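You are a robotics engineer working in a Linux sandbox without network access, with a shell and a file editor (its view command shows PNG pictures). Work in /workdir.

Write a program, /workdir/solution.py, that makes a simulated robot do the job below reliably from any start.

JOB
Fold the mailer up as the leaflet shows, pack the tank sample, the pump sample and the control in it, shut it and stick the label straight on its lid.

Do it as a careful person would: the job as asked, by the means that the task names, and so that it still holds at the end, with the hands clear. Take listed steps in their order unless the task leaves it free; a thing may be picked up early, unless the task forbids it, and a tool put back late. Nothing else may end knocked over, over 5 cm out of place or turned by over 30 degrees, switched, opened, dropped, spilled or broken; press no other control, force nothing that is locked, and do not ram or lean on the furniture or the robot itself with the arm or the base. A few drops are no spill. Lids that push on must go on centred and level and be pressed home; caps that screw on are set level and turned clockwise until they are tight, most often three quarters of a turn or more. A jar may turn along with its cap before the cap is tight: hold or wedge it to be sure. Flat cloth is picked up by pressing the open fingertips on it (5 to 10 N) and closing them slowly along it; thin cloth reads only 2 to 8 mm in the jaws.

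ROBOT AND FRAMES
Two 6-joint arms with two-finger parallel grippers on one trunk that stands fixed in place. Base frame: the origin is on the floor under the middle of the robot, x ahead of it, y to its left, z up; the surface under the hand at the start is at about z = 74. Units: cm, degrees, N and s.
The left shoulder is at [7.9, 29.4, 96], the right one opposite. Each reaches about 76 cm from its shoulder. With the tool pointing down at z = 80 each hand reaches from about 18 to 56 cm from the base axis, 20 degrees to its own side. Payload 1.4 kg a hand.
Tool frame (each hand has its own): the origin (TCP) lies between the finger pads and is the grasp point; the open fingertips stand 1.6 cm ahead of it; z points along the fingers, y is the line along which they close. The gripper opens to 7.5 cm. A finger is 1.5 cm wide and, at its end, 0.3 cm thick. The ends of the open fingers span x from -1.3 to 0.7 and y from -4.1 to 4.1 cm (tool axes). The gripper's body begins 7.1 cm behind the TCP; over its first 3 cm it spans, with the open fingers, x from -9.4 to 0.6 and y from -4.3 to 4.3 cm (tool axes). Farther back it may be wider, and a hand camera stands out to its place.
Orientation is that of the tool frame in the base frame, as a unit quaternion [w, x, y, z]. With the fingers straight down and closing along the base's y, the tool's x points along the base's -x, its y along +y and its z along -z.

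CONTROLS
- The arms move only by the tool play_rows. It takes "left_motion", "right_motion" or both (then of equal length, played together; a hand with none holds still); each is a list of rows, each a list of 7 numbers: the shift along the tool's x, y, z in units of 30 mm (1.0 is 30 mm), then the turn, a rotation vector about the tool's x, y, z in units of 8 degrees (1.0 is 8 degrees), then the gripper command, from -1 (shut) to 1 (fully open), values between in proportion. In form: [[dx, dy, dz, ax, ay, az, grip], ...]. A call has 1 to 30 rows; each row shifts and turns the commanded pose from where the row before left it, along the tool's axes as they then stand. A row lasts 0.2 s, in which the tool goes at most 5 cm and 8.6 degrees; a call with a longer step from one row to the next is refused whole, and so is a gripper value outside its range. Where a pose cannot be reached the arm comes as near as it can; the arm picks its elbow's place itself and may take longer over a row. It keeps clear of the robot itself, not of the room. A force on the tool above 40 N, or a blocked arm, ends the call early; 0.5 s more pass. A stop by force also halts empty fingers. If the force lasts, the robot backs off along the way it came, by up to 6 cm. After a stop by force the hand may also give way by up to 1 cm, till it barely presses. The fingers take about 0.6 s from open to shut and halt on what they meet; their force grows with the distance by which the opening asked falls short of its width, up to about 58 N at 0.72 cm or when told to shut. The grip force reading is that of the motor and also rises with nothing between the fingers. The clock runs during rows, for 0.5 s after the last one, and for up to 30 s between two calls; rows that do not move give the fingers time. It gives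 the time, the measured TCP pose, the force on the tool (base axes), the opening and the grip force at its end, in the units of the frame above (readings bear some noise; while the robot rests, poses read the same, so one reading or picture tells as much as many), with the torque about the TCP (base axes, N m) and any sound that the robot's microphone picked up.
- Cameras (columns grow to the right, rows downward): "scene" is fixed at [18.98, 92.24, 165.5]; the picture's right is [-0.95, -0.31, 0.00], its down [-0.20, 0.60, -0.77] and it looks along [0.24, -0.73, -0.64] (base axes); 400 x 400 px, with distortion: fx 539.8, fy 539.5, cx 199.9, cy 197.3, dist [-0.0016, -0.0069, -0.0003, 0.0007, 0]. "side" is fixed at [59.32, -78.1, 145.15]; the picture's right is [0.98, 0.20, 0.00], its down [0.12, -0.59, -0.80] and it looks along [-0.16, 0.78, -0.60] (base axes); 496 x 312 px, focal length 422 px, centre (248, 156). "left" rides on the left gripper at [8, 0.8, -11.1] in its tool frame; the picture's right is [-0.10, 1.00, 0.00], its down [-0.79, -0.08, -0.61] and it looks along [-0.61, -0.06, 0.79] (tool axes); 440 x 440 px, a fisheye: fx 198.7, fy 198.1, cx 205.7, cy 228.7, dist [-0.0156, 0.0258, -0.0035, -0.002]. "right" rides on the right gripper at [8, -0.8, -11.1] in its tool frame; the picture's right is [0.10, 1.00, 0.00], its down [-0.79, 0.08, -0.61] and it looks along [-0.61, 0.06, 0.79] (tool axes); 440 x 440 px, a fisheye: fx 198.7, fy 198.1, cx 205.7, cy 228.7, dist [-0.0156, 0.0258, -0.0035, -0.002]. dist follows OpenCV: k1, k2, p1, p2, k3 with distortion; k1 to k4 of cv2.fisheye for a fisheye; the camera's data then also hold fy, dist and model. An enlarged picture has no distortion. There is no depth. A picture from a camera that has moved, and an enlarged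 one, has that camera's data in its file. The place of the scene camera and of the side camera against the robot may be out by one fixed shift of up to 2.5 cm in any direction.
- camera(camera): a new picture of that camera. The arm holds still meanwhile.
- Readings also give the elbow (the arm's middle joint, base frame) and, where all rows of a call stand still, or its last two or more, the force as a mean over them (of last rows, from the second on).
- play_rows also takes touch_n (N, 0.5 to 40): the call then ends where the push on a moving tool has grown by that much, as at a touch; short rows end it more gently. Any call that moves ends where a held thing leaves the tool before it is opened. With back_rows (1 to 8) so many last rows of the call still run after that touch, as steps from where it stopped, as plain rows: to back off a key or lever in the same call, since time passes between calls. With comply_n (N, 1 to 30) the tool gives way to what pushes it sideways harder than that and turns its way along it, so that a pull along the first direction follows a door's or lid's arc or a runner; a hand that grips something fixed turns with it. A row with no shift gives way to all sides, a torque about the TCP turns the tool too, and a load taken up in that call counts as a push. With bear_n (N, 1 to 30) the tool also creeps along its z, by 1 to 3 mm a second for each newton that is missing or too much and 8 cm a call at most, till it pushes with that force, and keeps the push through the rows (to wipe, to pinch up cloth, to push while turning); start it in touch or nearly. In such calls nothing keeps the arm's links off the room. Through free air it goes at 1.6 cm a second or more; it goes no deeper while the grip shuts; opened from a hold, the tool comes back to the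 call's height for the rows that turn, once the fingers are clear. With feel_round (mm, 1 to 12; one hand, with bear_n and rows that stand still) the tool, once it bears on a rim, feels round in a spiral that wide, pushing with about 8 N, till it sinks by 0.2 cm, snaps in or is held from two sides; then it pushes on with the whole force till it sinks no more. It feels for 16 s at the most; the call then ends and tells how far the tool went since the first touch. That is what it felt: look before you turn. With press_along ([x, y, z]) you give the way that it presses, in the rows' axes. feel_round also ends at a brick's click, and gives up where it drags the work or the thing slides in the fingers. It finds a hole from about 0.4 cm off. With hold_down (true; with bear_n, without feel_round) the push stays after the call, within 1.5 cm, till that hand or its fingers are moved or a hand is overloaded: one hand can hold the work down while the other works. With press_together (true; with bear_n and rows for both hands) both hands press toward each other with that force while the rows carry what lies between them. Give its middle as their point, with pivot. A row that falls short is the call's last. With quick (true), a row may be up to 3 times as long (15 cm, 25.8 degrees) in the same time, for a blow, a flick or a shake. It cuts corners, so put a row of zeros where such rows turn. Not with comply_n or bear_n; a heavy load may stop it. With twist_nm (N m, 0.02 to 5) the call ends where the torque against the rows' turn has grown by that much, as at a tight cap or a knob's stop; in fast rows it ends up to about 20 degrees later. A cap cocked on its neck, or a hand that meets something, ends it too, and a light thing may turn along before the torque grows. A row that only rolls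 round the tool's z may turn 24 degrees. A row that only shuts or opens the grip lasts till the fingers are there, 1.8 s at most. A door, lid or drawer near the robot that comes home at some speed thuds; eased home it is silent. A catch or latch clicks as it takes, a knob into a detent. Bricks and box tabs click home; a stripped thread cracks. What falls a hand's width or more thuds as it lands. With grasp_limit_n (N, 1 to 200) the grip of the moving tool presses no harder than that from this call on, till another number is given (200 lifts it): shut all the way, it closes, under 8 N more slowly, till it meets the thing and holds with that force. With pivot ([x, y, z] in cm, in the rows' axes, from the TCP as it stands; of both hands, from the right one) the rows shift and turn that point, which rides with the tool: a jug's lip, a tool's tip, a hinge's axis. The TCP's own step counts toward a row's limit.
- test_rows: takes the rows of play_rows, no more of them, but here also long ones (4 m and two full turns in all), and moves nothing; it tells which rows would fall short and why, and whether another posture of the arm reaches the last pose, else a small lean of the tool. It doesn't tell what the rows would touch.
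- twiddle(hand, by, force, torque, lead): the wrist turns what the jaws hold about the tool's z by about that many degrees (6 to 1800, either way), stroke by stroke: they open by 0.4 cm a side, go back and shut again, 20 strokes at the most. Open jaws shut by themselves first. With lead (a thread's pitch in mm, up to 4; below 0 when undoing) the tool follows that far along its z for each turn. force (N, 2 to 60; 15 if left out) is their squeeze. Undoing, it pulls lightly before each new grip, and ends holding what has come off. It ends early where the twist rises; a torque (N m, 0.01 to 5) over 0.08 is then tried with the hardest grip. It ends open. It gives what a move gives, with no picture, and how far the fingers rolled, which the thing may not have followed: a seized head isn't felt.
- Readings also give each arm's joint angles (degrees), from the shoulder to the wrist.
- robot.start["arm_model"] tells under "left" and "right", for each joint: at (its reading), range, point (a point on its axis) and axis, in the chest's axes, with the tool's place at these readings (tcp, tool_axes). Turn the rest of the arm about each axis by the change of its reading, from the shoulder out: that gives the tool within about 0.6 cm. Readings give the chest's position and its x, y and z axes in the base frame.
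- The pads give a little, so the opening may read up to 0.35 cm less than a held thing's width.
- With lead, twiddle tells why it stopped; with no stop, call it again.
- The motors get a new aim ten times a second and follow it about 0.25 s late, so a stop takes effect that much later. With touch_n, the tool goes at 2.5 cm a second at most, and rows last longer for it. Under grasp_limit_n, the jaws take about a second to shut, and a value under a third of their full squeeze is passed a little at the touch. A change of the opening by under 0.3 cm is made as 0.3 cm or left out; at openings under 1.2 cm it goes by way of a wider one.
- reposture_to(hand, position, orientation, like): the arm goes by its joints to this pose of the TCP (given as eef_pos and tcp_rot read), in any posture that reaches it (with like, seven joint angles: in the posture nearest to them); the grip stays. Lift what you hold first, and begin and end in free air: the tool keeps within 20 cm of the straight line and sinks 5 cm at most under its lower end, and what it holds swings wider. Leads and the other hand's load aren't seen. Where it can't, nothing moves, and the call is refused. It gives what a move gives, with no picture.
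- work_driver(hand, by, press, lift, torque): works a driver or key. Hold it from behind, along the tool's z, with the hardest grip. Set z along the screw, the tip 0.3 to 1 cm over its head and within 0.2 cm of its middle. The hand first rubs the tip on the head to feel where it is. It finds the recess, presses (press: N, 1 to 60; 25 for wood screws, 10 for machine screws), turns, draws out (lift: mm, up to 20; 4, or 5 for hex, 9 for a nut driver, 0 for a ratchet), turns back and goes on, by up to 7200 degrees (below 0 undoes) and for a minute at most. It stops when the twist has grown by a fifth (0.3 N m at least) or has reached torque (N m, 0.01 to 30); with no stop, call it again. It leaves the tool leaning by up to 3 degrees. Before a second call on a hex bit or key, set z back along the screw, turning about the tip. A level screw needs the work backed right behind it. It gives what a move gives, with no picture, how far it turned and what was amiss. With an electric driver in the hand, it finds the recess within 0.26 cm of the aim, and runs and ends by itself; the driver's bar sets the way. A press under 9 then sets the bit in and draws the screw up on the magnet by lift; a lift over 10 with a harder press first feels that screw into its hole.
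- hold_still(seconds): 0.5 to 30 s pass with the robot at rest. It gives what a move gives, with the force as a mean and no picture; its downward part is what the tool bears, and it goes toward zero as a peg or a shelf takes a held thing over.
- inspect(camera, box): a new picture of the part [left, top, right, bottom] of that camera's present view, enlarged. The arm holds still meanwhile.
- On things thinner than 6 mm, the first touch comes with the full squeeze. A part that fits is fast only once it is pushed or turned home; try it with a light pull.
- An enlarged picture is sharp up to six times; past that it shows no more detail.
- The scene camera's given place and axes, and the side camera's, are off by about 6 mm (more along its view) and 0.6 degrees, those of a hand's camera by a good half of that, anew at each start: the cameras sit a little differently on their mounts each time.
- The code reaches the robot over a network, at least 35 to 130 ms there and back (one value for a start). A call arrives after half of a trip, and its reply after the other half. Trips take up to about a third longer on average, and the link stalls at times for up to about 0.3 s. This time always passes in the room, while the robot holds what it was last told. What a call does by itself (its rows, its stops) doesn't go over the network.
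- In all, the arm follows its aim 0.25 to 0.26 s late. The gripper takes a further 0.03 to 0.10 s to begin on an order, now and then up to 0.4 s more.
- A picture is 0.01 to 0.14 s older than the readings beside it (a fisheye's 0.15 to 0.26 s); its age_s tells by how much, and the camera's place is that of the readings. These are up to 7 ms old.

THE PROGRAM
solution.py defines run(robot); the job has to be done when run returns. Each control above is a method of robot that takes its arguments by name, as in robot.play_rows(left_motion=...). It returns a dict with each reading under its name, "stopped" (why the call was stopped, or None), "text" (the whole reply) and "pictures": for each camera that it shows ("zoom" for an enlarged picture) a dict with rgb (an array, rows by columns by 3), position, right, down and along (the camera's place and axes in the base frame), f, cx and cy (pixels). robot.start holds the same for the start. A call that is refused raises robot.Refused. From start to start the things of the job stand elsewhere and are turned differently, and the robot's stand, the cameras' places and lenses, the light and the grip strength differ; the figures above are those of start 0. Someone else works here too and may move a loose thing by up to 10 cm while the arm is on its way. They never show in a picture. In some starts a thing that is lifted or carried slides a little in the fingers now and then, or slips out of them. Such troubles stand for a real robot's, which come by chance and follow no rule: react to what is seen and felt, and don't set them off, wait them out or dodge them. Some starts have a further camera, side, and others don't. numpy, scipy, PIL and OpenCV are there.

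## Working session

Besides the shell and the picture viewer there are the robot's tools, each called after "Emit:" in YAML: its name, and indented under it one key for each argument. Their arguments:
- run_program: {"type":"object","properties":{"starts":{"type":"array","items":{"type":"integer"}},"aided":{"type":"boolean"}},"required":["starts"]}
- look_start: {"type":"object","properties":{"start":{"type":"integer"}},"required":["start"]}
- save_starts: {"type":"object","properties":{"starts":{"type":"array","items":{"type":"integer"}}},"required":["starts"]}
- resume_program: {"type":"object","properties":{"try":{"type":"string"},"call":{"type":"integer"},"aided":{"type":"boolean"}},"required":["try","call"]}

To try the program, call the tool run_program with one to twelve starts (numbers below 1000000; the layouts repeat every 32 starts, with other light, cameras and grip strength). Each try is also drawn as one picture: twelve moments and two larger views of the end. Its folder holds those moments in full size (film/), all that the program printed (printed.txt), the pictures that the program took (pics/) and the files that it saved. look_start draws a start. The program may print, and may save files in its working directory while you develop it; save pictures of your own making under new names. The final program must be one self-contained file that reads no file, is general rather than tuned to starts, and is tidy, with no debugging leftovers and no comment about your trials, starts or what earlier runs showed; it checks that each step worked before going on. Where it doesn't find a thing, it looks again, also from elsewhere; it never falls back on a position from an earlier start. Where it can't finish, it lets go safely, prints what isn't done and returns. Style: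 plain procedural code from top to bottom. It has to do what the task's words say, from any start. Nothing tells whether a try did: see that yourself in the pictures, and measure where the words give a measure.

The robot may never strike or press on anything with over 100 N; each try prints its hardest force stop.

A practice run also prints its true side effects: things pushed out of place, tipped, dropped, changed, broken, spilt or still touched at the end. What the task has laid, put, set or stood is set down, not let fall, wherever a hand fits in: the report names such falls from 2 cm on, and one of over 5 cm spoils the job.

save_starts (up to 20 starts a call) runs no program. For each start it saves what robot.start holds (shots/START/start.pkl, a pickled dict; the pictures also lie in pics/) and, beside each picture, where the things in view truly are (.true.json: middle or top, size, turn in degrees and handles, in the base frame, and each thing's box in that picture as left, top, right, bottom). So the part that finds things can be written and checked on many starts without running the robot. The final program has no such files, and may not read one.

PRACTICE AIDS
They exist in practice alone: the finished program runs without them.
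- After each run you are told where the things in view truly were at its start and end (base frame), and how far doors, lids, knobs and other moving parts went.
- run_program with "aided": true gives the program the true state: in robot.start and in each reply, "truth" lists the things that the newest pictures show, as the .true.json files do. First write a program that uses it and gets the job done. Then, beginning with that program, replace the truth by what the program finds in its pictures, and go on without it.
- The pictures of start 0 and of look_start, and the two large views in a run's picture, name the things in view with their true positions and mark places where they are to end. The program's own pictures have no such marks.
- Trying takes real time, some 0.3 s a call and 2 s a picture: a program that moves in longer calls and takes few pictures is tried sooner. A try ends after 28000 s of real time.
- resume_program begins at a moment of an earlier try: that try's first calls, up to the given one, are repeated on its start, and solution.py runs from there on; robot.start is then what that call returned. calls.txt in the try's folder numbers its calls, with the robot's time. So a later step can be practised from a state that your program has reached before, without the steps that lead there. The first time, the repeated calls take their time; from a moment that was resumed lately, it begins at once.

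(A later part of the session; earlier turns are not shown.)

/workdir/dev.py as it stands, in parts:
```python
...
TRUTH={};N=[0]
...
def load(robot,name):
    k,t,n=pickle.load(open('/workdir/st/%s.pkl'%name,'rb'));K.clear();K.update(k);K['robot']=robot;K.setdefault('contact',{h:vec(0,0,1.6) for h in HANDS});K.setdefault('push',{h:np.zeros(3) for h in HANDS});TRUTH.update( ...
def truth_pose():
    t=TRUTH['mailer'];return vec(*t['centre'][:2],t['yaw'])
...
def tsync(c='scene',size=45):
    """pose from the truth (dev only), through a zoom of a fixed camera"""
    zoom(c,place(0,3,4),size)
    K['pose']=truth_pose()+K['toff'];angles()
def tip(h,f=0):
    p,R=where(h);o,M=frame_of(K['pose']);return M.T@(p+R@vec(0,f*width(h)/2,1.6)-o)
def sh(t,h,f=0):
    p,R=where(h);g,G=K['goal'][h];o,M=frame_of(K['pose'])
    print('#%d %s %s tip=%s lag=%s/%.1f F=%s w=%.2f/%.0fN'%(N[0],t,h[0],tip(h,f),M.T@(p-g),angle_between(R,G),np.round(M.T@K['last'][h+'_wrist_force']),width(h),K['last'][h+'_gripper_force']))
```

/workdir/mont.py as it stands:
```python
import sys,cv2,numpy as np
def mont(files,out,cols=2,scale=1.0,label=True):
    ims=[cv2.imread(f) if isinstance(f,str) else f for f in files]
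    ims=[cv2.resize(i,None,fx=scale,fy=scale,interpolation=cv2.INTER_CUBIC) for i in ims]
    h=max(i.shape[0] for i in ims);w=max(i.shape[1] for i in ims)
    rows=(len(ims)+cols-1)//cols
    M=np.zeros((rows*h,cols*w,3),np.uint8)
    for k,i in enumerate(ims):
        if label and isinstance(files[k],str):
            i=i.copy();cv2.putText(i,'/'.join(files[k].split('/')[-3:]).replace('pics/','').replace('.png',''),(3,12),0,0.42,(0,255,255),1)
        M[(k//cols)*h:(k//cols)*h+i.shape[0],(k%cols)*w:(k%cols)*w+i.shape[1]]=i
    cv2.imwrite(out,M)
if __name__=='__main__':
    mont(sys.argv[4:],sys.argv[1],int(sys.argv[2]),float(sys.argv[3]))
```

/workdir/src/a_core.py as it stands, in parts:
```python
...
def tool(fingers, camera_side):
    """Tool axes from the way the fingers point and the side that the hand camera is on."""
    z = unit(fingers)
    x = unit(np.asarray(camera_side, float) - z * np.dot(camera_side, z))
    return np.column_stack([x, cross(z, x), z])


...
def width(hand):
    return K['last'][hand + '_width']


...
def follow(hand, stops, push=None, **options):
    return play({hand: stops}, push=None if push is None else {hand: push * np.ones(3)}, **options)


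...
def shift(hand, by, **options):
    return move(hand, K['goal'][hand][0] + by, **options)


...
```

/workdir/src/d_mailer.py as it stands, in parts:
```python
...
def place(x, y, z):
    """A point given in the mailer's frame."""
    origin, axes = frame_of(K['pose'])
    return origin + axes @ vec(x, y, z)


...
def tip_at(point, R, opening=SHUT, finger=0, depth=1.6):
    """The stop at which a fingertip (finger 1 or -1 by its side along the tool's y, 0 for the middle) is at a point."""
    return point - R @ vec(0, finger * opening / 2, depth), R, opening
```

Emit:
resume_program:
  try: "013_start29"
  call: 29
  aided: true

```text
start 29: the program ran to its end; ended at 81 s after 47 calls; force stops 0; side effects: none; picture: runs/027_start29/film.png
truly, at the start (base frame, cm): mailer middle [39.6, -6.9, 74.1], turned -90.0 degrees; tank sample middle [58.1, 24.5, 75.7], turned -67.0 degrees; mailer inside top [40.0, -6.9, 74.3], turned -90.0 degrees; pump sample middle [47.1, 17.0, 75.7], turned -46.0 degrees; control middle [58.3, 9.7, 75.7], turned 124.0 degrees; label middle [48.1, -35.8, 81.5], turned -74.0 degrees; mailer right outer wall middle [39.6, -18.6, 74.1], turned to -0.0 degrees (shut 90.0, open 0.0); mailer right front ear middle [31.7, -17.6, 74.1], turned to -0.0 degrees (shut 90.0, open 0.0); mailer right wall top middle [39.6, -21.9, 74.1], turned to -0.0 degrees (shut 90.0, open 0.0); red lead middle [38.4, 56.0, 74.2]; mailer right inner wall middle [39.6, -25.0, 74.1], turned to -0.0 degrees (shut 90.0, open 0.0); white lead middle [38.4, 44.0, 74.2]; mailer front wall middle [31.6, -6.9, 74.1], turned to 0.0 degrees (shut 90.0, open 0.0); mailer right back ear middle [47.5, -17.6, 74.1], turned to 0.0 degrees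 (shut 90.0, open 0.0); mailer back wall middle [47.7, -6.9, 74.1], turned to -0.0 degrees (shut 90.0, open 0.0); red plug middle [50.4, 53.8, 74.6], turned -90.0 degrees
truly, at the end (base frame, cm): mailer middle [33.3, -0.4, 74.2], turned -90.0 degrees; tank sample middle [58.1, 24.5, 75.7], turned -67.0 degrees; mailer inside top [33.7, -0.4, 74.3], turned -90.0 degrees; pump sample middle [47.1, 17.0, 75.7], turned -46.0 degrees; control middle [58.3, 9.7, 75.7], turned 124.0 degrees; label middle [48.1, -35.8, 81.5], turned -74.0 degrees; mailer front wall middle [25.3, -0.4, 74.2], turned to 0.2 degrees (shut 90.0, open 0.0); mailer right front ear middle [25.4, -11.1, 74.2], turned to 0.1 degrees (shut 90.0, open 0.0); mailer right outer wall middle [33.3, -12.1, 74.2], turned to 0.1 degrees (shut 90.0, open 0.0); mailer right wall top middle [33.3, -15.4, 74.2], turned to 0.0 degrees (shut 90.0, open 0.0); mailer left front ear middle [25.4, 10.3, 74.2], turned to 0.0 degrees (shut 90.0, open 0.0); mailer back wall middle [41.4, -0.4, 74.1], turned to 0.0 degrees (shut 90.0, open 0.0); mailer right back ear middle [41.2, -11.1, 74.2], turned to 0.0 degrees (shut 90.0, open 0.0); mailer right inner wall middle [33.3, -18.5, 74.2], turned to 0.0 degrees (shut 90.0, open 0.0); mailer left outer wall middle [33.3, 11.4, 74.2], turned to 0.0 degrees (shut 90.0, open 0.0); mailer left wall top middle [33.3, 14.6, 74.2], turned to -0.0 degrees (shut 90.0, open 0.0)
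truly, parts that move: mailer right outer wall turns from 90 (shut) to 0 (open) degrees: -0 at the start, -0.1 to 0.1 on the way, 0.1 at the end; mailer right front ear turns from 90 (shut) to 0 (open) degrees: -0 at the start, -0 to 0.1 on the way, 0.1 at the end; mailer right wall top turns from 90 (shut) to 0 (open) degrees: -0 at the start, -0 to -0 on the way, 0 at the end; mailer right inner wall turns from 90 (shut) to 0 (open) degrees: -0 at the start, -0 to -0 on the way, 0 at the end; mailer front wall turns from 90 (shut) to 0 (open) degrees: 0 at the start, -3.3 to 0.2 on the way, 0.2 at the end; mailer right back ear turns from 90 (shut) to 0 (open) degrees: 0 at the start, 0 to 0 on the way, 0 at the end; mailer back wall turns from 90 (shut) to 0 (open) degrees: -0 at the start, -0.5 to -0 on the way, 0 at the end; mailer left outer wall turns from 90 (shut) to 0 (open) degrees: -0 at the start, -0 to 0.1 on the way, 0 at the end
#33 drag r tip=[-6.94 -4.82  0.18] lag=[ 0.1  -0.1  -0.12]/0.8 F=[ 3.  1. 12.] w=0.00/35N
   T#36 [35.1, -2.6, 74.2] -90.0 0 
[-6.7   7.08  0.  ] moved [-4.5  4.3  0. ]
#40 drag r tip=[-2.81 -0.52  0.2 ] lag=[-0.05 -0.3  -0.1 ]/0.5 F=[3. 2. 3.] w=0.00/36N
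   T#43 [33.6, -1.0, 74.2] -90.0 0 
[-2.2   2.78  0.  ] moved [-1.5  1.6  0. ]
#47 drag r tip=[-1.38  0.87  0.18] lag=[-0.21 -0.42 -0.12]/0.6 F=[ 8. -2.  8.] w=0.00/36N
   T#50 [33.0, -0.3, 74.2] -90.0 0 
[-0.7   1.18  0.  ] moved [-0.6  0.7  0. ]
saved edge at call 52
   ! 53 right hand out of reach, approached as far as the arm can: row 3 (row 3: the arm would meet the robot's body; short by 0.7 cm and 1.0 degrees)
   ! 54 right hand out of reach, approached as far as the arm can: row 1 (row 1: the arm would meet the robot's body; short by 0.5 cm and 0.0 degrees)
#54 touch r tip=[ 3.13 -3.35  5.85] lag=[0. 0. 0.]/0.0 F=[-1.  0. -1.] w=7.46/0N
   ! 55 right hand out of reach, approached as far as the arm can: row 1 (row 1: the arm would meet the robot's body; short by 1.7 cm and 3.0 degrees)
#55 press r tip=[ 3.14 -3.35  5.85] lag=[0. 0. 0.]/0.0 F=[-2.  1. -0.] w=7.46/0N
   ! 57 right hand out of reach, approached as far as the arm can: row 1 (row 1: the arm would meet the robot's body; short by 2.8 cm and 1.0 degrees)
#57 arc18 r tip=[ 3.13 -3.79  5.7 ] lag=[0. 0. 0.]/0.0 F=[-2.  1. -1.] w=6.57/0N
   T#58 [33.0, -0.3, 74.2] -90.0 0 
#59 arc10 r tip=[ 3.37 -3.69  1.13] lag=[-0.11  0.11  0.78]/0.9 F=[ 1. -2.  5.] w=6.17/0N
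   T#60 [32.9, -0.4, 75.5] -90.0 8 front=-3
#61 arc2 r tip=[ 3.38 -3.75  0.62] lag=[-0.12  0.05  0.3 ]/0.5 F=[ 2. -2.  1.] w=5.78/0N
   T#62 [33.1, -0.3, 74.2] -90.0 0 front=-1
#63 arc-6 r tip=[ 3.46 -3.66  0.56] lag=[-0.02  0.13  0.22]/0.9 F=[ 3. -2. -0.] w=5.18/0N
   T#64 [33.1, -0.3, 74.2] -90.0 0 front=-1
#65 arc-14 r tip=[ 3.41 -3.74  0.62] lag=[-0.08  0.04  0.29]/1.0 F=[ 2. -1. -0.] w=4.36/0N
   T#66 [33.1, -0.3, 74.2] -90.0 0 front=-1
#67 arc-20 r tip=[ 3.47 -3.69  0.63] lag=[-0.02  0.1   0.31]/0.7 F=[ 5. -5.  1.] w=3.37/0N
   T#68 [33.1, -0.3, 74.2] -90.0 0 front=-1
#69 arc-22 r tip=[ 3.52 -3.68  0.63] lag=[0.02 0.11 0.32]/0.8 F=[ 4. -5.  1.] w=2.38/0N
   T#70 [33.1, -0.3, 74.2] -90.0 0 front=-1
#71 arc-22 r tip=[ 3.42 -3.7   0.68] lag=[-0.07  0.09  0.38]/0.8 F=[ 2. -2.  1.] w=1.39/0N
   T#72 [33.1, -0.3, 74.2] -90.0 0 front=-1
   T#76 [33.3, -0.4, 74.2] -90.0 0
```

```bash
cd /workdir; python3 mont.py v/a.png 3 1.0 shots/29/pics/000_scene.png shots/3/pics/000_scene.png shots/7/pics/000_scene.png runs/027_start29/pics/052_right.png runs/027_start29/pics/056_right.png runs/027_start29/film/$(ls runs/027_start29/film | sed -n 8p); ls runs/027_start29/film
```

```text
00_42s.png
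01_48s.png
02_48s.png
03_54s.png
04_59s.png
05_64s.png
06_64s.png
07_69s.png
08_74s.png
09_80s.png
10_80s.png
11_81s.png[ WARN:0@0.025] global loadsave.cpp:275 findDecoder imread_('runs/027_start29/pics/052_right.png'): can't open/read file: check file path/integrity
[ WARN:0@0.025] global loadsave.cpp:275 findDecoder imread_('runs/027_start29/pics/056_right.png'): can't open/read file: check file path/integrity
Traceback (most recent call last):
  File "/workdir/mont.py", line 14, in <module>
    mont(sys.argv[4:],sys.argv[1],int(sys.argv[2]),float(sys.argv[3]))
    ~~~~^^^^^^^^^^^^^^^^^^^^^^^^^^^^^^^^^^^^^^^^^^^^^^^^^^^^^^^^^^^^^^
  File "/workdir/mont.py", line 4, in mont
    ims=[cv2.resize(i,None,fx=scale,fy=scale,interpolation=cv2.INTER_CUBIC) for i in ims]
         ~~~~~~~~~~^^^^^^^^^^^^^^^^^^^^^^^^^^^^^^^^^^^^^^^^^^^^^^^^^^^^^^^^
cv2.error: OpenCV(4.12.0) /io/opencv/modules/imgproc/src/resize.cpp:4208: error: (-215:Assertion failed) !ssize.empty() in function 'resize'
```

View /workdir/v/a.png

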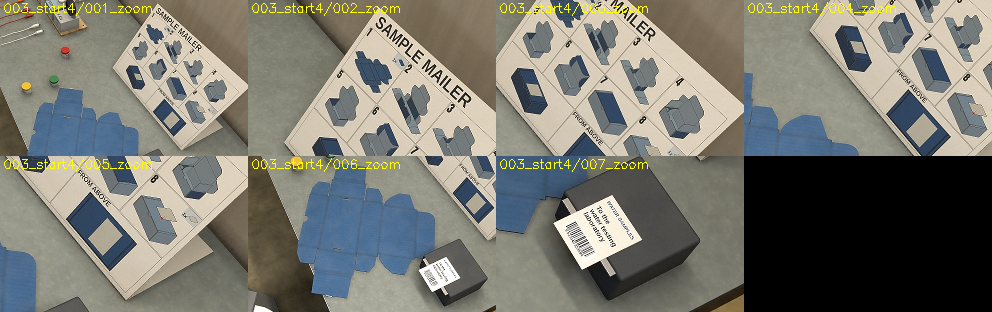

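```bash
cd /workdir; ls runs/027_start29/pics/*.png | tr '\n' ' '; python3 mont.py v/a.png 3 1.0 shots/29/pics/000_scene.png shots/3/pics/000_scene.png shots/7/pics/000_scene.png $(ls runs/027_start29/pics/*right.png | tail -2) runs/027_start29/film/06_64s.png
```

```text
runs/027_start29/pics/037_side.png runs/027_start29/pics/045_zoom.png runs/027_start29/pics/053_zoom.png runs/027_start29/pics/062_zoom.png runs/027_start29/pics/064_right.png runs/027_start29/pics/068_right.png runs/027_start29/pics/070_zoom.png runs/027_start29/pics/073_zoom.png runs/027_start29/pics/075_zoom.png runs/027_start29/pics/077_zoom.png runs/027_start29/pics/080_zoom.png runs/027_start29/pics/082_zoom.png runs/027_start29/pics/084_zoom.png runs/027_start29/pics/086_zoom.png runs/027_start29/pics/091_zoom.png 
```

View /workdir/v/a.png

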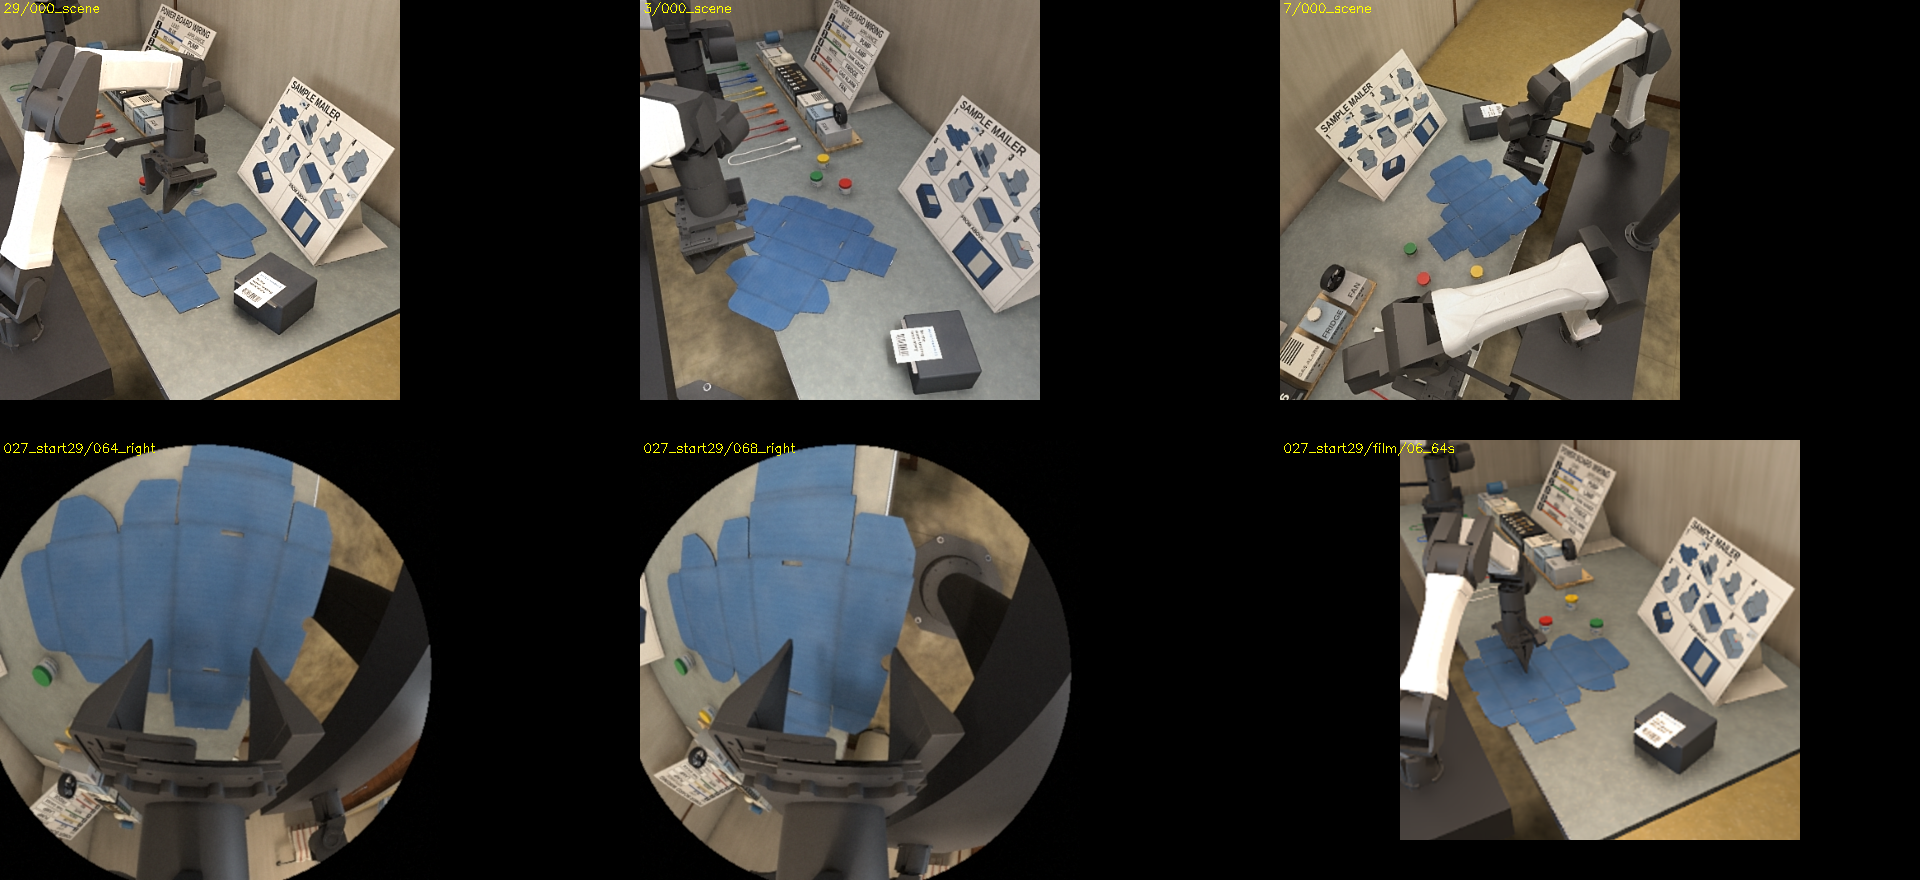

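```bash
cd /workdir; cat > ex.py <<'E'
from dev import *
def pinch_up(h,hinge,out,L,a,N,F,ang,turning,cam,tag):
    """hinge: point on hinge (mailer), out: outward dir (mailer)"""
    hinge=vec(*hinge,CARD);out=vec(*out,0)
    def RR(al): return tool(way(*(-out*sin(al)-UP*cos(al))),cam)
    f=1 if RR(0)[:,1]@way(*out)<0 else -1   # inner finger
    pin=place(*(hinge-a*out));w=min(7.5,L+a+0.6)
    K['contact'][h]=vec(0,0,1.6)
    follow(h,[tip_at(pin+5*UP,RR(2.3),w,f),tip_at(pin+UP,RR(2.3),w,f)],grasp_limit_n=200)
    follow(h,[tip_at(pin,RR(2.3),w,f)],speed=0.5)
    shift(h,0,push=-12*UP);sh(tag+' press',h,f)
    d=L+a
    follow(h,[tip_at(pin,RR(2.3),d,f)[:2]+(0,)],grasp_limit_n=F,rest=1);sh('shut',h,f)
    K['contact'][h]=vec(0,f*d/2,1.6)
    stops=[]
    for th in np.linspace(0,ang,7)[1:]:
        e=vec(a+L*cos(th),L*sin(th))
        stops.append(tip_at(pin,RR(2.3-np.degrees(np.arctan2(e[1],e[0]))),np.linalg.norm(e),f)[:2]+(0,))
    follow(h,stops,push=-N*UP,turning=turning);sh('pivot',h,f)
    R=K['goal'][h][1]
    follow(h,[tip_at(pin,R,w,f)],push=0,grasp_limit_n=200,rest=1)
    follow(h,[tip_at(pin+UP*0.5,R,7.5,f),tip_at(pin+UP*8,RR(0),7.5,f)]);tsync()
E
cat > solution.py <<'E'
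import sys; sys.path.insert(0,'/workdir')
from ex import *
def run(robot):
    load(robot,'cal396');K['toff']=K['pose']-truth_pose()
    h='right'
    pinch_up(h,(3.5,-5.15),(0,-1),5.72,1.4,22,10,40,6,way(1,0,0),'front')
    pinch_up(h,(15.24,-2.7),(1,0),5.64,1.3,18,8,45,6,way(0,-1,0),'inner')
    pinch_up(h,(8.48,7.4),(1,0),4.72,2.0,18,8,45,6,way(0,-1,0),'ear')
    pinch_up(h,(7.64,16.8),(1,0),4.96,1.9,18,8,40,6,way(0,-1,0),'wing')
E
```

```text
(no output)
```

Emit:
resume_program:
  try: "013_start29"
  call: 29
  aided: true

```text
start 29: the program ran to its end; ended at 87 s after 32 calls; force stops 6, the hardest at 40 N; side effects: lab box lid is still touched; picture: runs/028_start29/film.png
truly, at the start (base frame, cm): mailer middle [39.6, -6.9, 74.1], turned -90.0 degrees; tank sample middle [58.1, 24.5, 75.7], turned -67.0 degrees; mailer inside top [40.0, -6.9, 74.3], turned -90.0 degrees; pump sample middle [47.1, 17.0, 75.7], turned -46.0 degrees; control middle [58.3, 9.7, 75.7], turned 124.0 degrees; label middle [48.1, -35.8, 81.5], turned -74.0 degrees; mailer right outer wall middle [39.6, -18.6, 74.1], turned to -0.0 degrees (shut 90.0, open 0.0); mailer right front ear middle [31.7, -17.6, 74.1], turned to -0.0 degrees (shut 90.0, open 0.0); mailer right wall top middle [39.6, -21.9, 74.1], turned to -0.0 degrees (shut 90.0, open 0.0); red lead middle [38.4, 56.0, 74.2]; mailer right inner wall middle [39.6, -25.0, 74.1], turned to -0.0 degrees (shut 90.0, open 0.0); white lead middle [38.4, 44.0, 74.2]; mailer front wall middle [31.6, -6.9, 74.1], turned to 0.0 degrees (shut 90.0, open 0.0); mailer right back ear middle [47.5, -17.6, 74.1], turned to 0.0 degrees (shut 90.0, open 0.0); mailer back wall middle [47.7, -6.9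, 74.1], turned to -0.0 degrees (shut 90.0, open 0.0); red plug middle [50.4, 53.8, 74.6], turned -90.0 degrees
truly, at the end (base frame, cm): mailer middle [39.6, -6.6, 74.2], turned -90.0 degrees; tank sample middle [58.1, 24.5, 75.7], turned -67.0 degrees; mailer inside top [40.0, -6.6, 74.3], turned -90.0 degrees; pump sample middle [47.1, 17.0, 75.7], turned -46.0 degrees; control middle [58.3, 9.7, 75.7], turned 124.0 degrees; label middle [48.1, -35.8, 81.5], turned -74.0 degrees; mailer right lid wing middle [55.5, -16.4, 74.2], turned to 0.9 degrees (shut 90.0, open 0.0); mailer right back ear middle [47.4, -17.3, 74.7], turned to 13.1 degrees (shut 90.0, open 0.0); mailer lid middle [55.5, -6.6, 74.1], turned to 0.1 degrees (shut 90.0, open 0.0); mailer back wall middle [47.6, -6.6, 74.2], turned to -0.1 degrees (shut 90.0, open 0.0); mailer right outer wall middle [39.5, -18.3, 74.2], turned to 0.1 degrees (shut 90.0, open 0.0); mailer right wall top middle [39.5, -21.6, 74.2], turned to 0.1 degrees (shut 90.0, open 0.0); mailer right inner wall middle [39.5, -24.7, 74.2], turned to 0.0 degrees (shut 90.0, open 0.0); mailer tuck flap middle [63.0, -6.6, 74.2], turned to 0.1 degrees (shut 90.0, open 0.0); label feeder middle [52.3, -34.6, 77.7], turned -74.0 degrees; mailer right front ear middle [31.6, -17.3, 74.2], turned to 0.0 degrees (shut 90.0, open 0.0)
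truly, parts that move: mailer right outer wall turns from 90 (shut) to 0 (open) degrees: -0 at the start, -0.1 to 0.1 on the way, 0.1 at the end; mailer right front ear turns from 90 (shut) to 0 (open) degrees: -0 at the start, -0 to -0 on the way, 0 at the end; mailer right wall top turns from 90 (shut) to 0 (open) degrees: -0 at the start, -0 to 0.2 on the way, 0.1 at the end; mailer right inner wall turns from 90 (shut) to 0 (open) degrees: -0 at the start, -0 to -0 on the way, 0 at the end; mailer front wall turns from 90 (shut) to 0 (open) degrees: 0 at the start, 0 to 1.2 on the way, 1.2 at the end; mailer right back ear turns from 90 (shut) to 0 (open) degrees: 0 at the start, 0 to 13.1 on the way, 13.1 at the end; mailer back wall turns from 90 (shut) to 0 (open) degrees: -0 at the start, -0.1 to -0 on the way, -0.1 at the end; mailer left front ear turns from 90 (shut) to 0 (open) degrees: -0 at the start, -0 to -0 on the way, 0 at the end
shut r tip=[15.08 -2.87  0.13] lag=[ 0.61 -0.19 -0.05]/1.9 F=[-1.  1. 10.] w=5.97/0N
#42 pivot r tip=[15.56 -3.02  0.26] lag=[-0.08 -0.31 -1.23]/1.1 F=[ 2. -3. 11.] w=2.44/0N
   T#45 [39.2, -6.8, 74.2] -90.0 0 front=1
#48 ear press r tip=[ 6.57  7.48 -0.03] lag=[ 0.17  0.09 -0.31]/0.4 F=[ 2. -4. 12.] w=7.49/0N
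#49 shut r tip=[6.94 7.48 0.01] lag=[ 0.34  0.1  -0.28]/0.4 F=[-1.  7.  9.] w=6.47/4N
#50 pivot r tip=[ 7.59  7.59 -0.04] lag=[ 0.14  0.19 -0.88]/0.5 F=[-0.  1. 13.] w=4.09/0N
   T#53 [39.1, -6.6, 74.2] -91.0 0 front=1 Rbackear=13
   ! 54 right hand out of reach, approached as far as the arm can: row 3 (row 3: the arm can't take that pose from this posture; short by 0.9 cm and 0.0 degrees)
   ! 55 stops so far: 1, the hardest at 40 N | stopped in row 9 (right hand): the force on the tool passed its limit at 40 N (the readings are from after the stop); the commanded pose is now the measured one
   ! 56 stops so far: 2, the hardest at 40 N | stopped in row 3 (right hand): the force on the tool passed its limit at 40 N (the readings are from after the stop); the commanded pose is now the measured one
#56 wing press r tip=[ 5.65 17.16  2.86] lag=[0. 0. 0.]/0.0 F=[-2. 10. -1.] w=7.29/0N
   ! 57 right hand out of reach, approached as far as the arm can: row 1 (row 1: the arm can't take that pose from this posture; short by 0.3 cm and 0.0 degrees) | stops so far: 3, the hardest at 40 N | stopped in row 2 (right hand): the force on the tool passed its l
#57 shut r tip=[ 6.09 15.93  1.7 ] lag=[0. 0. 0.]/0.0 F=[-1.  6. -0.] w=6.70/0N
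   ! 58 right hand out of reach, approached as far as the arm can: row 2 (row 2: the arm can't take that pose from this posture; short by 1.0 cm and 2.0 degrees) | stops so far: 4, the hardest at 40 N | stopped in row 2 (right hand): the force on the tool passed its l
#58 pivot r tip=[ 6.39 14.08  0.05] lag=[0. 0. 0.]/0.0 F=[-2. 11. -1.] w=6.70/0N
   ! 59 right hand out of reach, approached as far as the arm can: row 1 (row 1: the arm can't take that pose from this posture; short by 2.2 cm and 0.0 degrees) | stops so far: 5, the hardest at 40 N | stopped in row 2 (right hand): the force on the tool passed its l
   ! 60 right hand out of reach, approached as far as the arm can: row 1 (row 1: the arm can't take that pose from this posture; short by 2.2 cm and 0.0 degrees) | stops so far: 6, the hardest at 40 N | stopped in row 2 (right hand): the force on the tool passed its l
   T#61 [39.6, -6.6, 74.2] -90.0 0 ~front=1 Rbackear=13
```

```bash
cd /workdir; head -12 runs/028_start29/printed.txt | cut -c1-200; sed -n 28,45p runs/028_start29/calls.txt | cut -c1-200
```

```text
#32 front press r tip=[ 3.27 -4.03  0.12] lag=[-0.24 -0.27 -0.15]/0.6 F=[-1.  1. 13.] w=7.49/0N
#33 shut r tip=[ 3.36 -4.13  0.11] lag=[-0.15 -0.34 -0.16]/0.5 F=[-1. -1. 12.] w=7.06/8N
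#34 pivot r tip=[ 3.29 -4.24  0.06] lag=[-0.17  0.26 -0.67]/1.0 F=[-2.  2. 16.] w=5.12/0N
   T#37 [39.2, -6.9, 74.1] -90.0 0 front=1
#40 inner press r tip=[14.29 -2.89  0.46] lag=[ 0.28 -0.17  0.28]/1.9 F=[-3. -5. 14.] w=7.46/0N
#41 shut r tip=[15.08 -2.87  0.13] lag=[ 0.61 -0.19 -0.05]/1.9 F=[-1.  1. 10.] w=5.97/0N
#42 pivot r tip=[15.56 -3.02  0.26] lag=[-0.08 -0.31 -1.23]/1.1 F=[ 2. -3. 11.] w=2.44/0N
   T#45 [39.2, -6.8, 74.2] -90.0 0 front=1
#48 ear press r tip=[ 6.57  7.48 -0.03] lag=[ 0.17  0.09 -0.31]/0.4 F=[ 2. -4. 12.] w=7.49/0N
#49 shut r tip=[6.94 7.48 0.01] lag=[ 0.34  0.1  -0.28]/0.4 F=[-1.  7.  9.] w=6.47/4N
#50 pivot r tip=[ 7.59  7.59 -0.04] lag=[ 0.14  0.19 -0.88]/0.5 F=[-0.  1. 13.] w=4.09/0N
   T#53 [39.1, -6.6, 74.2] -91.0 0 front=1 Rbackear=13
28 42.4 s camera
29 42.6 s camera
30 45.5 s play_rows
31 46.6 s play_rows
32 47.8 s play_rows
33 48.8 s play_rows
34 50.9 s play_rows
35 52.7 s play_rows
36 54.3 s play_rows
37 54.4 s inspect
38 57.6 s play_rows
39 58.6 s play_rows
40 59.8 s play_rows
41 60.9 s play_rows
42 64.0 s play_rows
43 65.6 s play_rows
44 67.4 s play_rows
45 67.5 s inspect
```

```bash
cd /workdir; cat > ex.py <<'E'
from dev import *
def now(r,name):
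    return [t.get('now') for t in r.get('truth',[]) or [] if t['name']=='mailer '+name]
def pinch_up(h,hinge,out,L,a,N,F,angs,turning,cam,tag,th0=0):
    """hinge: point on hinge (mailer), out: outward dir (mailer)"""
    hinge=vec(*hinge,CARD);out=vec(*out,0)
    def RR(al): return tool(way(*(-out*sin(al)-UP*cos(al))),cam)
    f=1 if RR(0)[:,1]@way(*out)<0 else -1   # inner finger
    pin=place(*(hinge-a*out));w=7.5
    K['contact'][h]=vec(0,0,1.6)
    follow(h,[tip_at(pin+5*UP,RR(2.3),w,f),tip_at(pin+UP,RR(2.3),w,f)],grasp_limit_n=200)
    follow(h,[tip_at(pin,RR(2.3),w,f)],speed=0.5)
    shift(h,0,push=-12*UP);sh(tag+' press',h,f)
    d=L*cos(th0)+a
    follow(h,[tip_at(pin,RR(2.3),d,f)[:2]+(0,)],grasp_limit_n=F,rest=1);sh('shut',h,f)
    K['contact'][h]=vec(0,f*d/2,1.6)
    for th in angs:
        e=vec(a+L*cos(th),L*sin(th));e0=np.degrees(np.arctan2(L*sin(th0),d))
        al=np.degrees(np.arctan2(e[1],e[0]))-e0
        follow(h,[tip_at(pin,RR(2.3-al),e@vec(cos(al),sin(al)),f)[:2]+(0,)],push=-N*UP,turning=turning)
        print('   th',th,'w %.2f'%width(h),'Fg',K['last'][h+'_gripper_force'],'tip',tip(h,f),tip(h,-f),now(K['last'],tag))
    R=K['goal'][h][1]
    follow(h,[tip_at(pin,R,w,f)],push=0,grasp_limit_n=200,rest=1)
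    follow(h,[tip_at(pin+UP*0.5,R,7.5,f),tip_at(pin+UP*8,RR(0),7.5,f)]);tsync()
E
cat > solution.py <<'E'
import sys; sys.path.insert(0,'/workdir')
from ex import *
def run(robot):
    load(robot,'cal396');K['toff']=K['pose']-truth_pose()
    h='right';tsync()
    pinch_up(h,(3.5,-5.15),(0,-1),5.72,1.4,26,12,[0,5,10,15,20,25,30],6,way(1,0,0),'front wall')
    pinch_up(h,(3.5,-5.15),(0,-1),5.72,1.4,26,16,[5,10,15,20,25,30,40,50],6,way(1,0,0),'front wall',TRUTH['mailer front wall']['now'])
E
```

```text
(no output)
```

Emit:
resume_program:
  try: "013_start29"
  call: 29
  aided: true

```text
start 29: the program ran to its end; ended at 78 s after 30 calls; force stops 0; side effects: none; picture: runs/029_start29/film.png
truly, at the start (base frame, cm): mailer middle [39.6, -6.9, 74.1], turned -90.0 degrees; tank sample middle [58.1, 24.5, 75.7], turned -67.0 degrees; mailer inside top [40.0, -6.9, 74.3], turned -90.0 degrees; pump sample middle [47.1, 17.0, 75.7], turned -46.0 degrees; control middle [58.3, 9.7, 75.7], turned 124.0 degrees; label middle [48.1, -35.8, 81.5], turned -74.0 degrees; mailer right outer wall middle [39.6, -18.6, 74.1], turned to -0.0 degrees (shut 90.0, open 0.0); mailer right front ear middle [31.7, -17.6, 74.1], turned to -0.0 degrees (shut 90.0, open 0.0); mailer right wall top middle [39.6, -21.9, 74.1], turned to -0.0 degrees (shut 90.0, open 0.0); red lead middle [38.4, 56.0, 74.2]; mailer right inner wall middle [39.6, -25.0, 74.1], turned to -0.0 degrees (shut 90.0, open 0.0); white lead middle [38.4, 44.0, 74.2]; mailer front wall middle [31.6, -6.9, 74.1], turned to 0.0 degrees (shut 90.0, open 0.0); mailer right back ear middle [47.5, -17.6, 74.1], turned to 0.0 degrees (shut 90.0, open 0.0); mailer back wall middle [47.7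, -6.9, 74.1], turned to -0.0 degrees (shut 90.0, open 0.0); red plug middle [50.4, 53.8, 74.6], turned -90.0 degrees
truly, at the end (base frame, cm): mailer middle [40.0, -7.0, 74.2], turned -89.0 degrees; tank sample middle [58.1, 24.5, 75.7], turned -67.0 degrees; mailer inside top [40.4, -6.9, 74.3], turned -89.0 degrees; pump sample middle [47.1, 17.0, 75.7], turned -46.0 degrees; control middle [58.3, 9.7, 75.7], turned 124.0 degrees; label middle [48.1, -35.8, 81.5], turned -74.0 degrees; mailer front wall middle [32.1, -7.0, 75.0], turned to 16.9 degrees (shut 90.0, open 0.0); mailer right front ear middle [32.4, -17.8, 75.0], turned to 0.0 degrees (shut 90.0, open 0.0); mailer right outer wall middle [40.2, -18.7, 74.2], turned to 0.1 degrees (shut 90.0, open 0.0); mailer left front ear middle [32.1, 3.7, 75.0], turned to 0.0 degrees (shut 90.0, open 0.0); mailer right wall top middle [40.2, -21.9, 74.2], turned to -0.0 degrees (shut 90.0, open 0.0); mailer back wall middle [48.1, -6.9, 74.2], turned to -0.0 degrees (shut 90.0, open 0.0); mailer right inner wall middle [40.2, -25.1, 74.2], turned to -0.0 degrees (shut 90.0, open 0.0); mailer left outer wall middle [39.9, 4.8, 74.2], turned to 0.1 degrees (shut 90.0, open 0.0); mailer right back ear middle [48.1, -17.6, 74.2], turned to 0.0 degrees (shut 90.0, open 0.0); mailer left wall top middle [39.9, 8.0, 74.2], turned to -0.0 degrees (shut 90.0, open 0.0)
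truly, parts that move: mailer right outer wall turns from 90 (shut) to 0 (open) degrees: -0 at the start, -0 to 0.2 on the way, 0.1 at the end; mailer right front ear turns from 90 (shut) to 0 (open) degrees: -0 at the start, -0 to -0 on the way, 0 at the end; mailer right wall top turns from 90 (shut) to 0 (open) degrees: -0 at the start, -0 to -0 on the way, -0 at the end; mailer right inner wall turns from 90 (shut) to 0 (open) degrees: -0 at the start, -0 to -0 on the way, -0 at the end; mailer front wall turns from 90 (shut) to 0 (open) degrees: 0 at the start, 0 to 46.2 on the way, 16.9 at the end; mailer right back ear turns from 90 (shut) to 0 (open) degrees: 0 at the start, 0 to 0 on the way, 0 at the end; mailer back wall turns from 90 (shut) to 0 (open) degrees: -0 at the start, -0 to -0 on the way, -0 at the end; mailer left front ear turns from 90 (shut) to 0 (open) degrees: -0 at the start, -0 to -0 on the way, 0 at the end
   T#30 [39.6, -6.9, 74.1] -90.0 0 
#33 front wall press r tip=[ 3.25 -4.01  0.12] lag=[-0.24 -0.24 -0.15]/0.6 F=[ 2. -1. 12.] w=7.49/0N
#34 shut r tip=[ 3.33 -4.37  0.14] lag=[-0.18 -0.39 -0.1 ]/0.9 F=[-3. -1. 11.] w=6.70/9N
   th 0 w 6.70 Fg 9.2 tip [ 3.39 -4.85 -0.4 ] [  3.4  -11.55  -0.43] [1.1]
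   th 5 w 6.67 Fg 7.9 tip [ 3.42 -4.74 -0.28] [  3.42 -11.4    0.07] [5.1]
   th 10 w 6.63 Fg 14.8 tip [ 3.38 -4.66 -0.24] [  3.38 -11.24   0.56] [9.9]
   th 15 w 6.63 Fg 12.5 tip [ 3.3  -4.54 -0.14] [  3.3  -11.05   1.12] [14.8]
   th 20 w 6.57 Fg 11.1 tip [ 3.28 -4.48 -0.11] [  3.28 -10.83   1.56] [19.3]
   th 25 w 6.53 Fg 8.8 tip [ 3.3  -4.42 -0.11] [  3.31 -10.6    2.01] [24.5]
   th 30 w 4.55 Fg 0.0 tip [ 3.26 -5.02 -0.02] [ 3.3  -9.21  1.76] [8.3]
   T#44 [39.5, -6.9, 74.2] -90.0 0 front=8
#47 front wall press r tip=[ 3.53 -4.05  0.12] lag=[ 0.03 -0.28 -0.15]/0.7 F=[ 1. -2. 10.] w=7.49/0N
#48 shut r tip=[ 3.56 -4.59  0.12] lag=[ 0.05 -0.51 -0.13]/0.8 F=[ 2. -4. 12.] w=6.44/4N
   th 5 w 6.20 Fg 14.5 tip [ 3.56 -5.34 -0.51] [  3.58 -11.53  -0.63] [8.6]
   th 10 w 6.17 Fg 14.0 tip [ 3.6  -5.19 -0.32] [  3.61 -11.36  -0.25] [10.7]
   th 15 w 6.14 Fg 13.0 tip [ 3.61 -5.18 -0.27] [  3.62 -11.3    0.26] [15.7]
   th 20 w 6.11 Fg 14.5 tip [ 3.58 -5.1  -0.25] [  3.59 -11.13   0.71] [20.3]
   th 25 w 6.11 Fg 12.8 tip [ 3.51 -4.93 -0.14] [  3.51 -10.9    1.18] [24.5]
   th 30 w 5.51 Fg 10.9 tip [ 3.56 -5.4  -0.05] [  3.53 -10.65   1.62] [29.1]
   th 40 w 5.35 Fg 13.2 tip [ 3.6  -5.42  0.04] [  3.55 -10.22   2.4 ] [37.5]
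   th 50 w 5.35 Fg 14.1 tip [ 3.61 -5.26  0.05] [ 3.56 -9.67  3.09] [46.2]
   T#59 [40.0, -7.0, 74.2] -89.0 0 front=17
```

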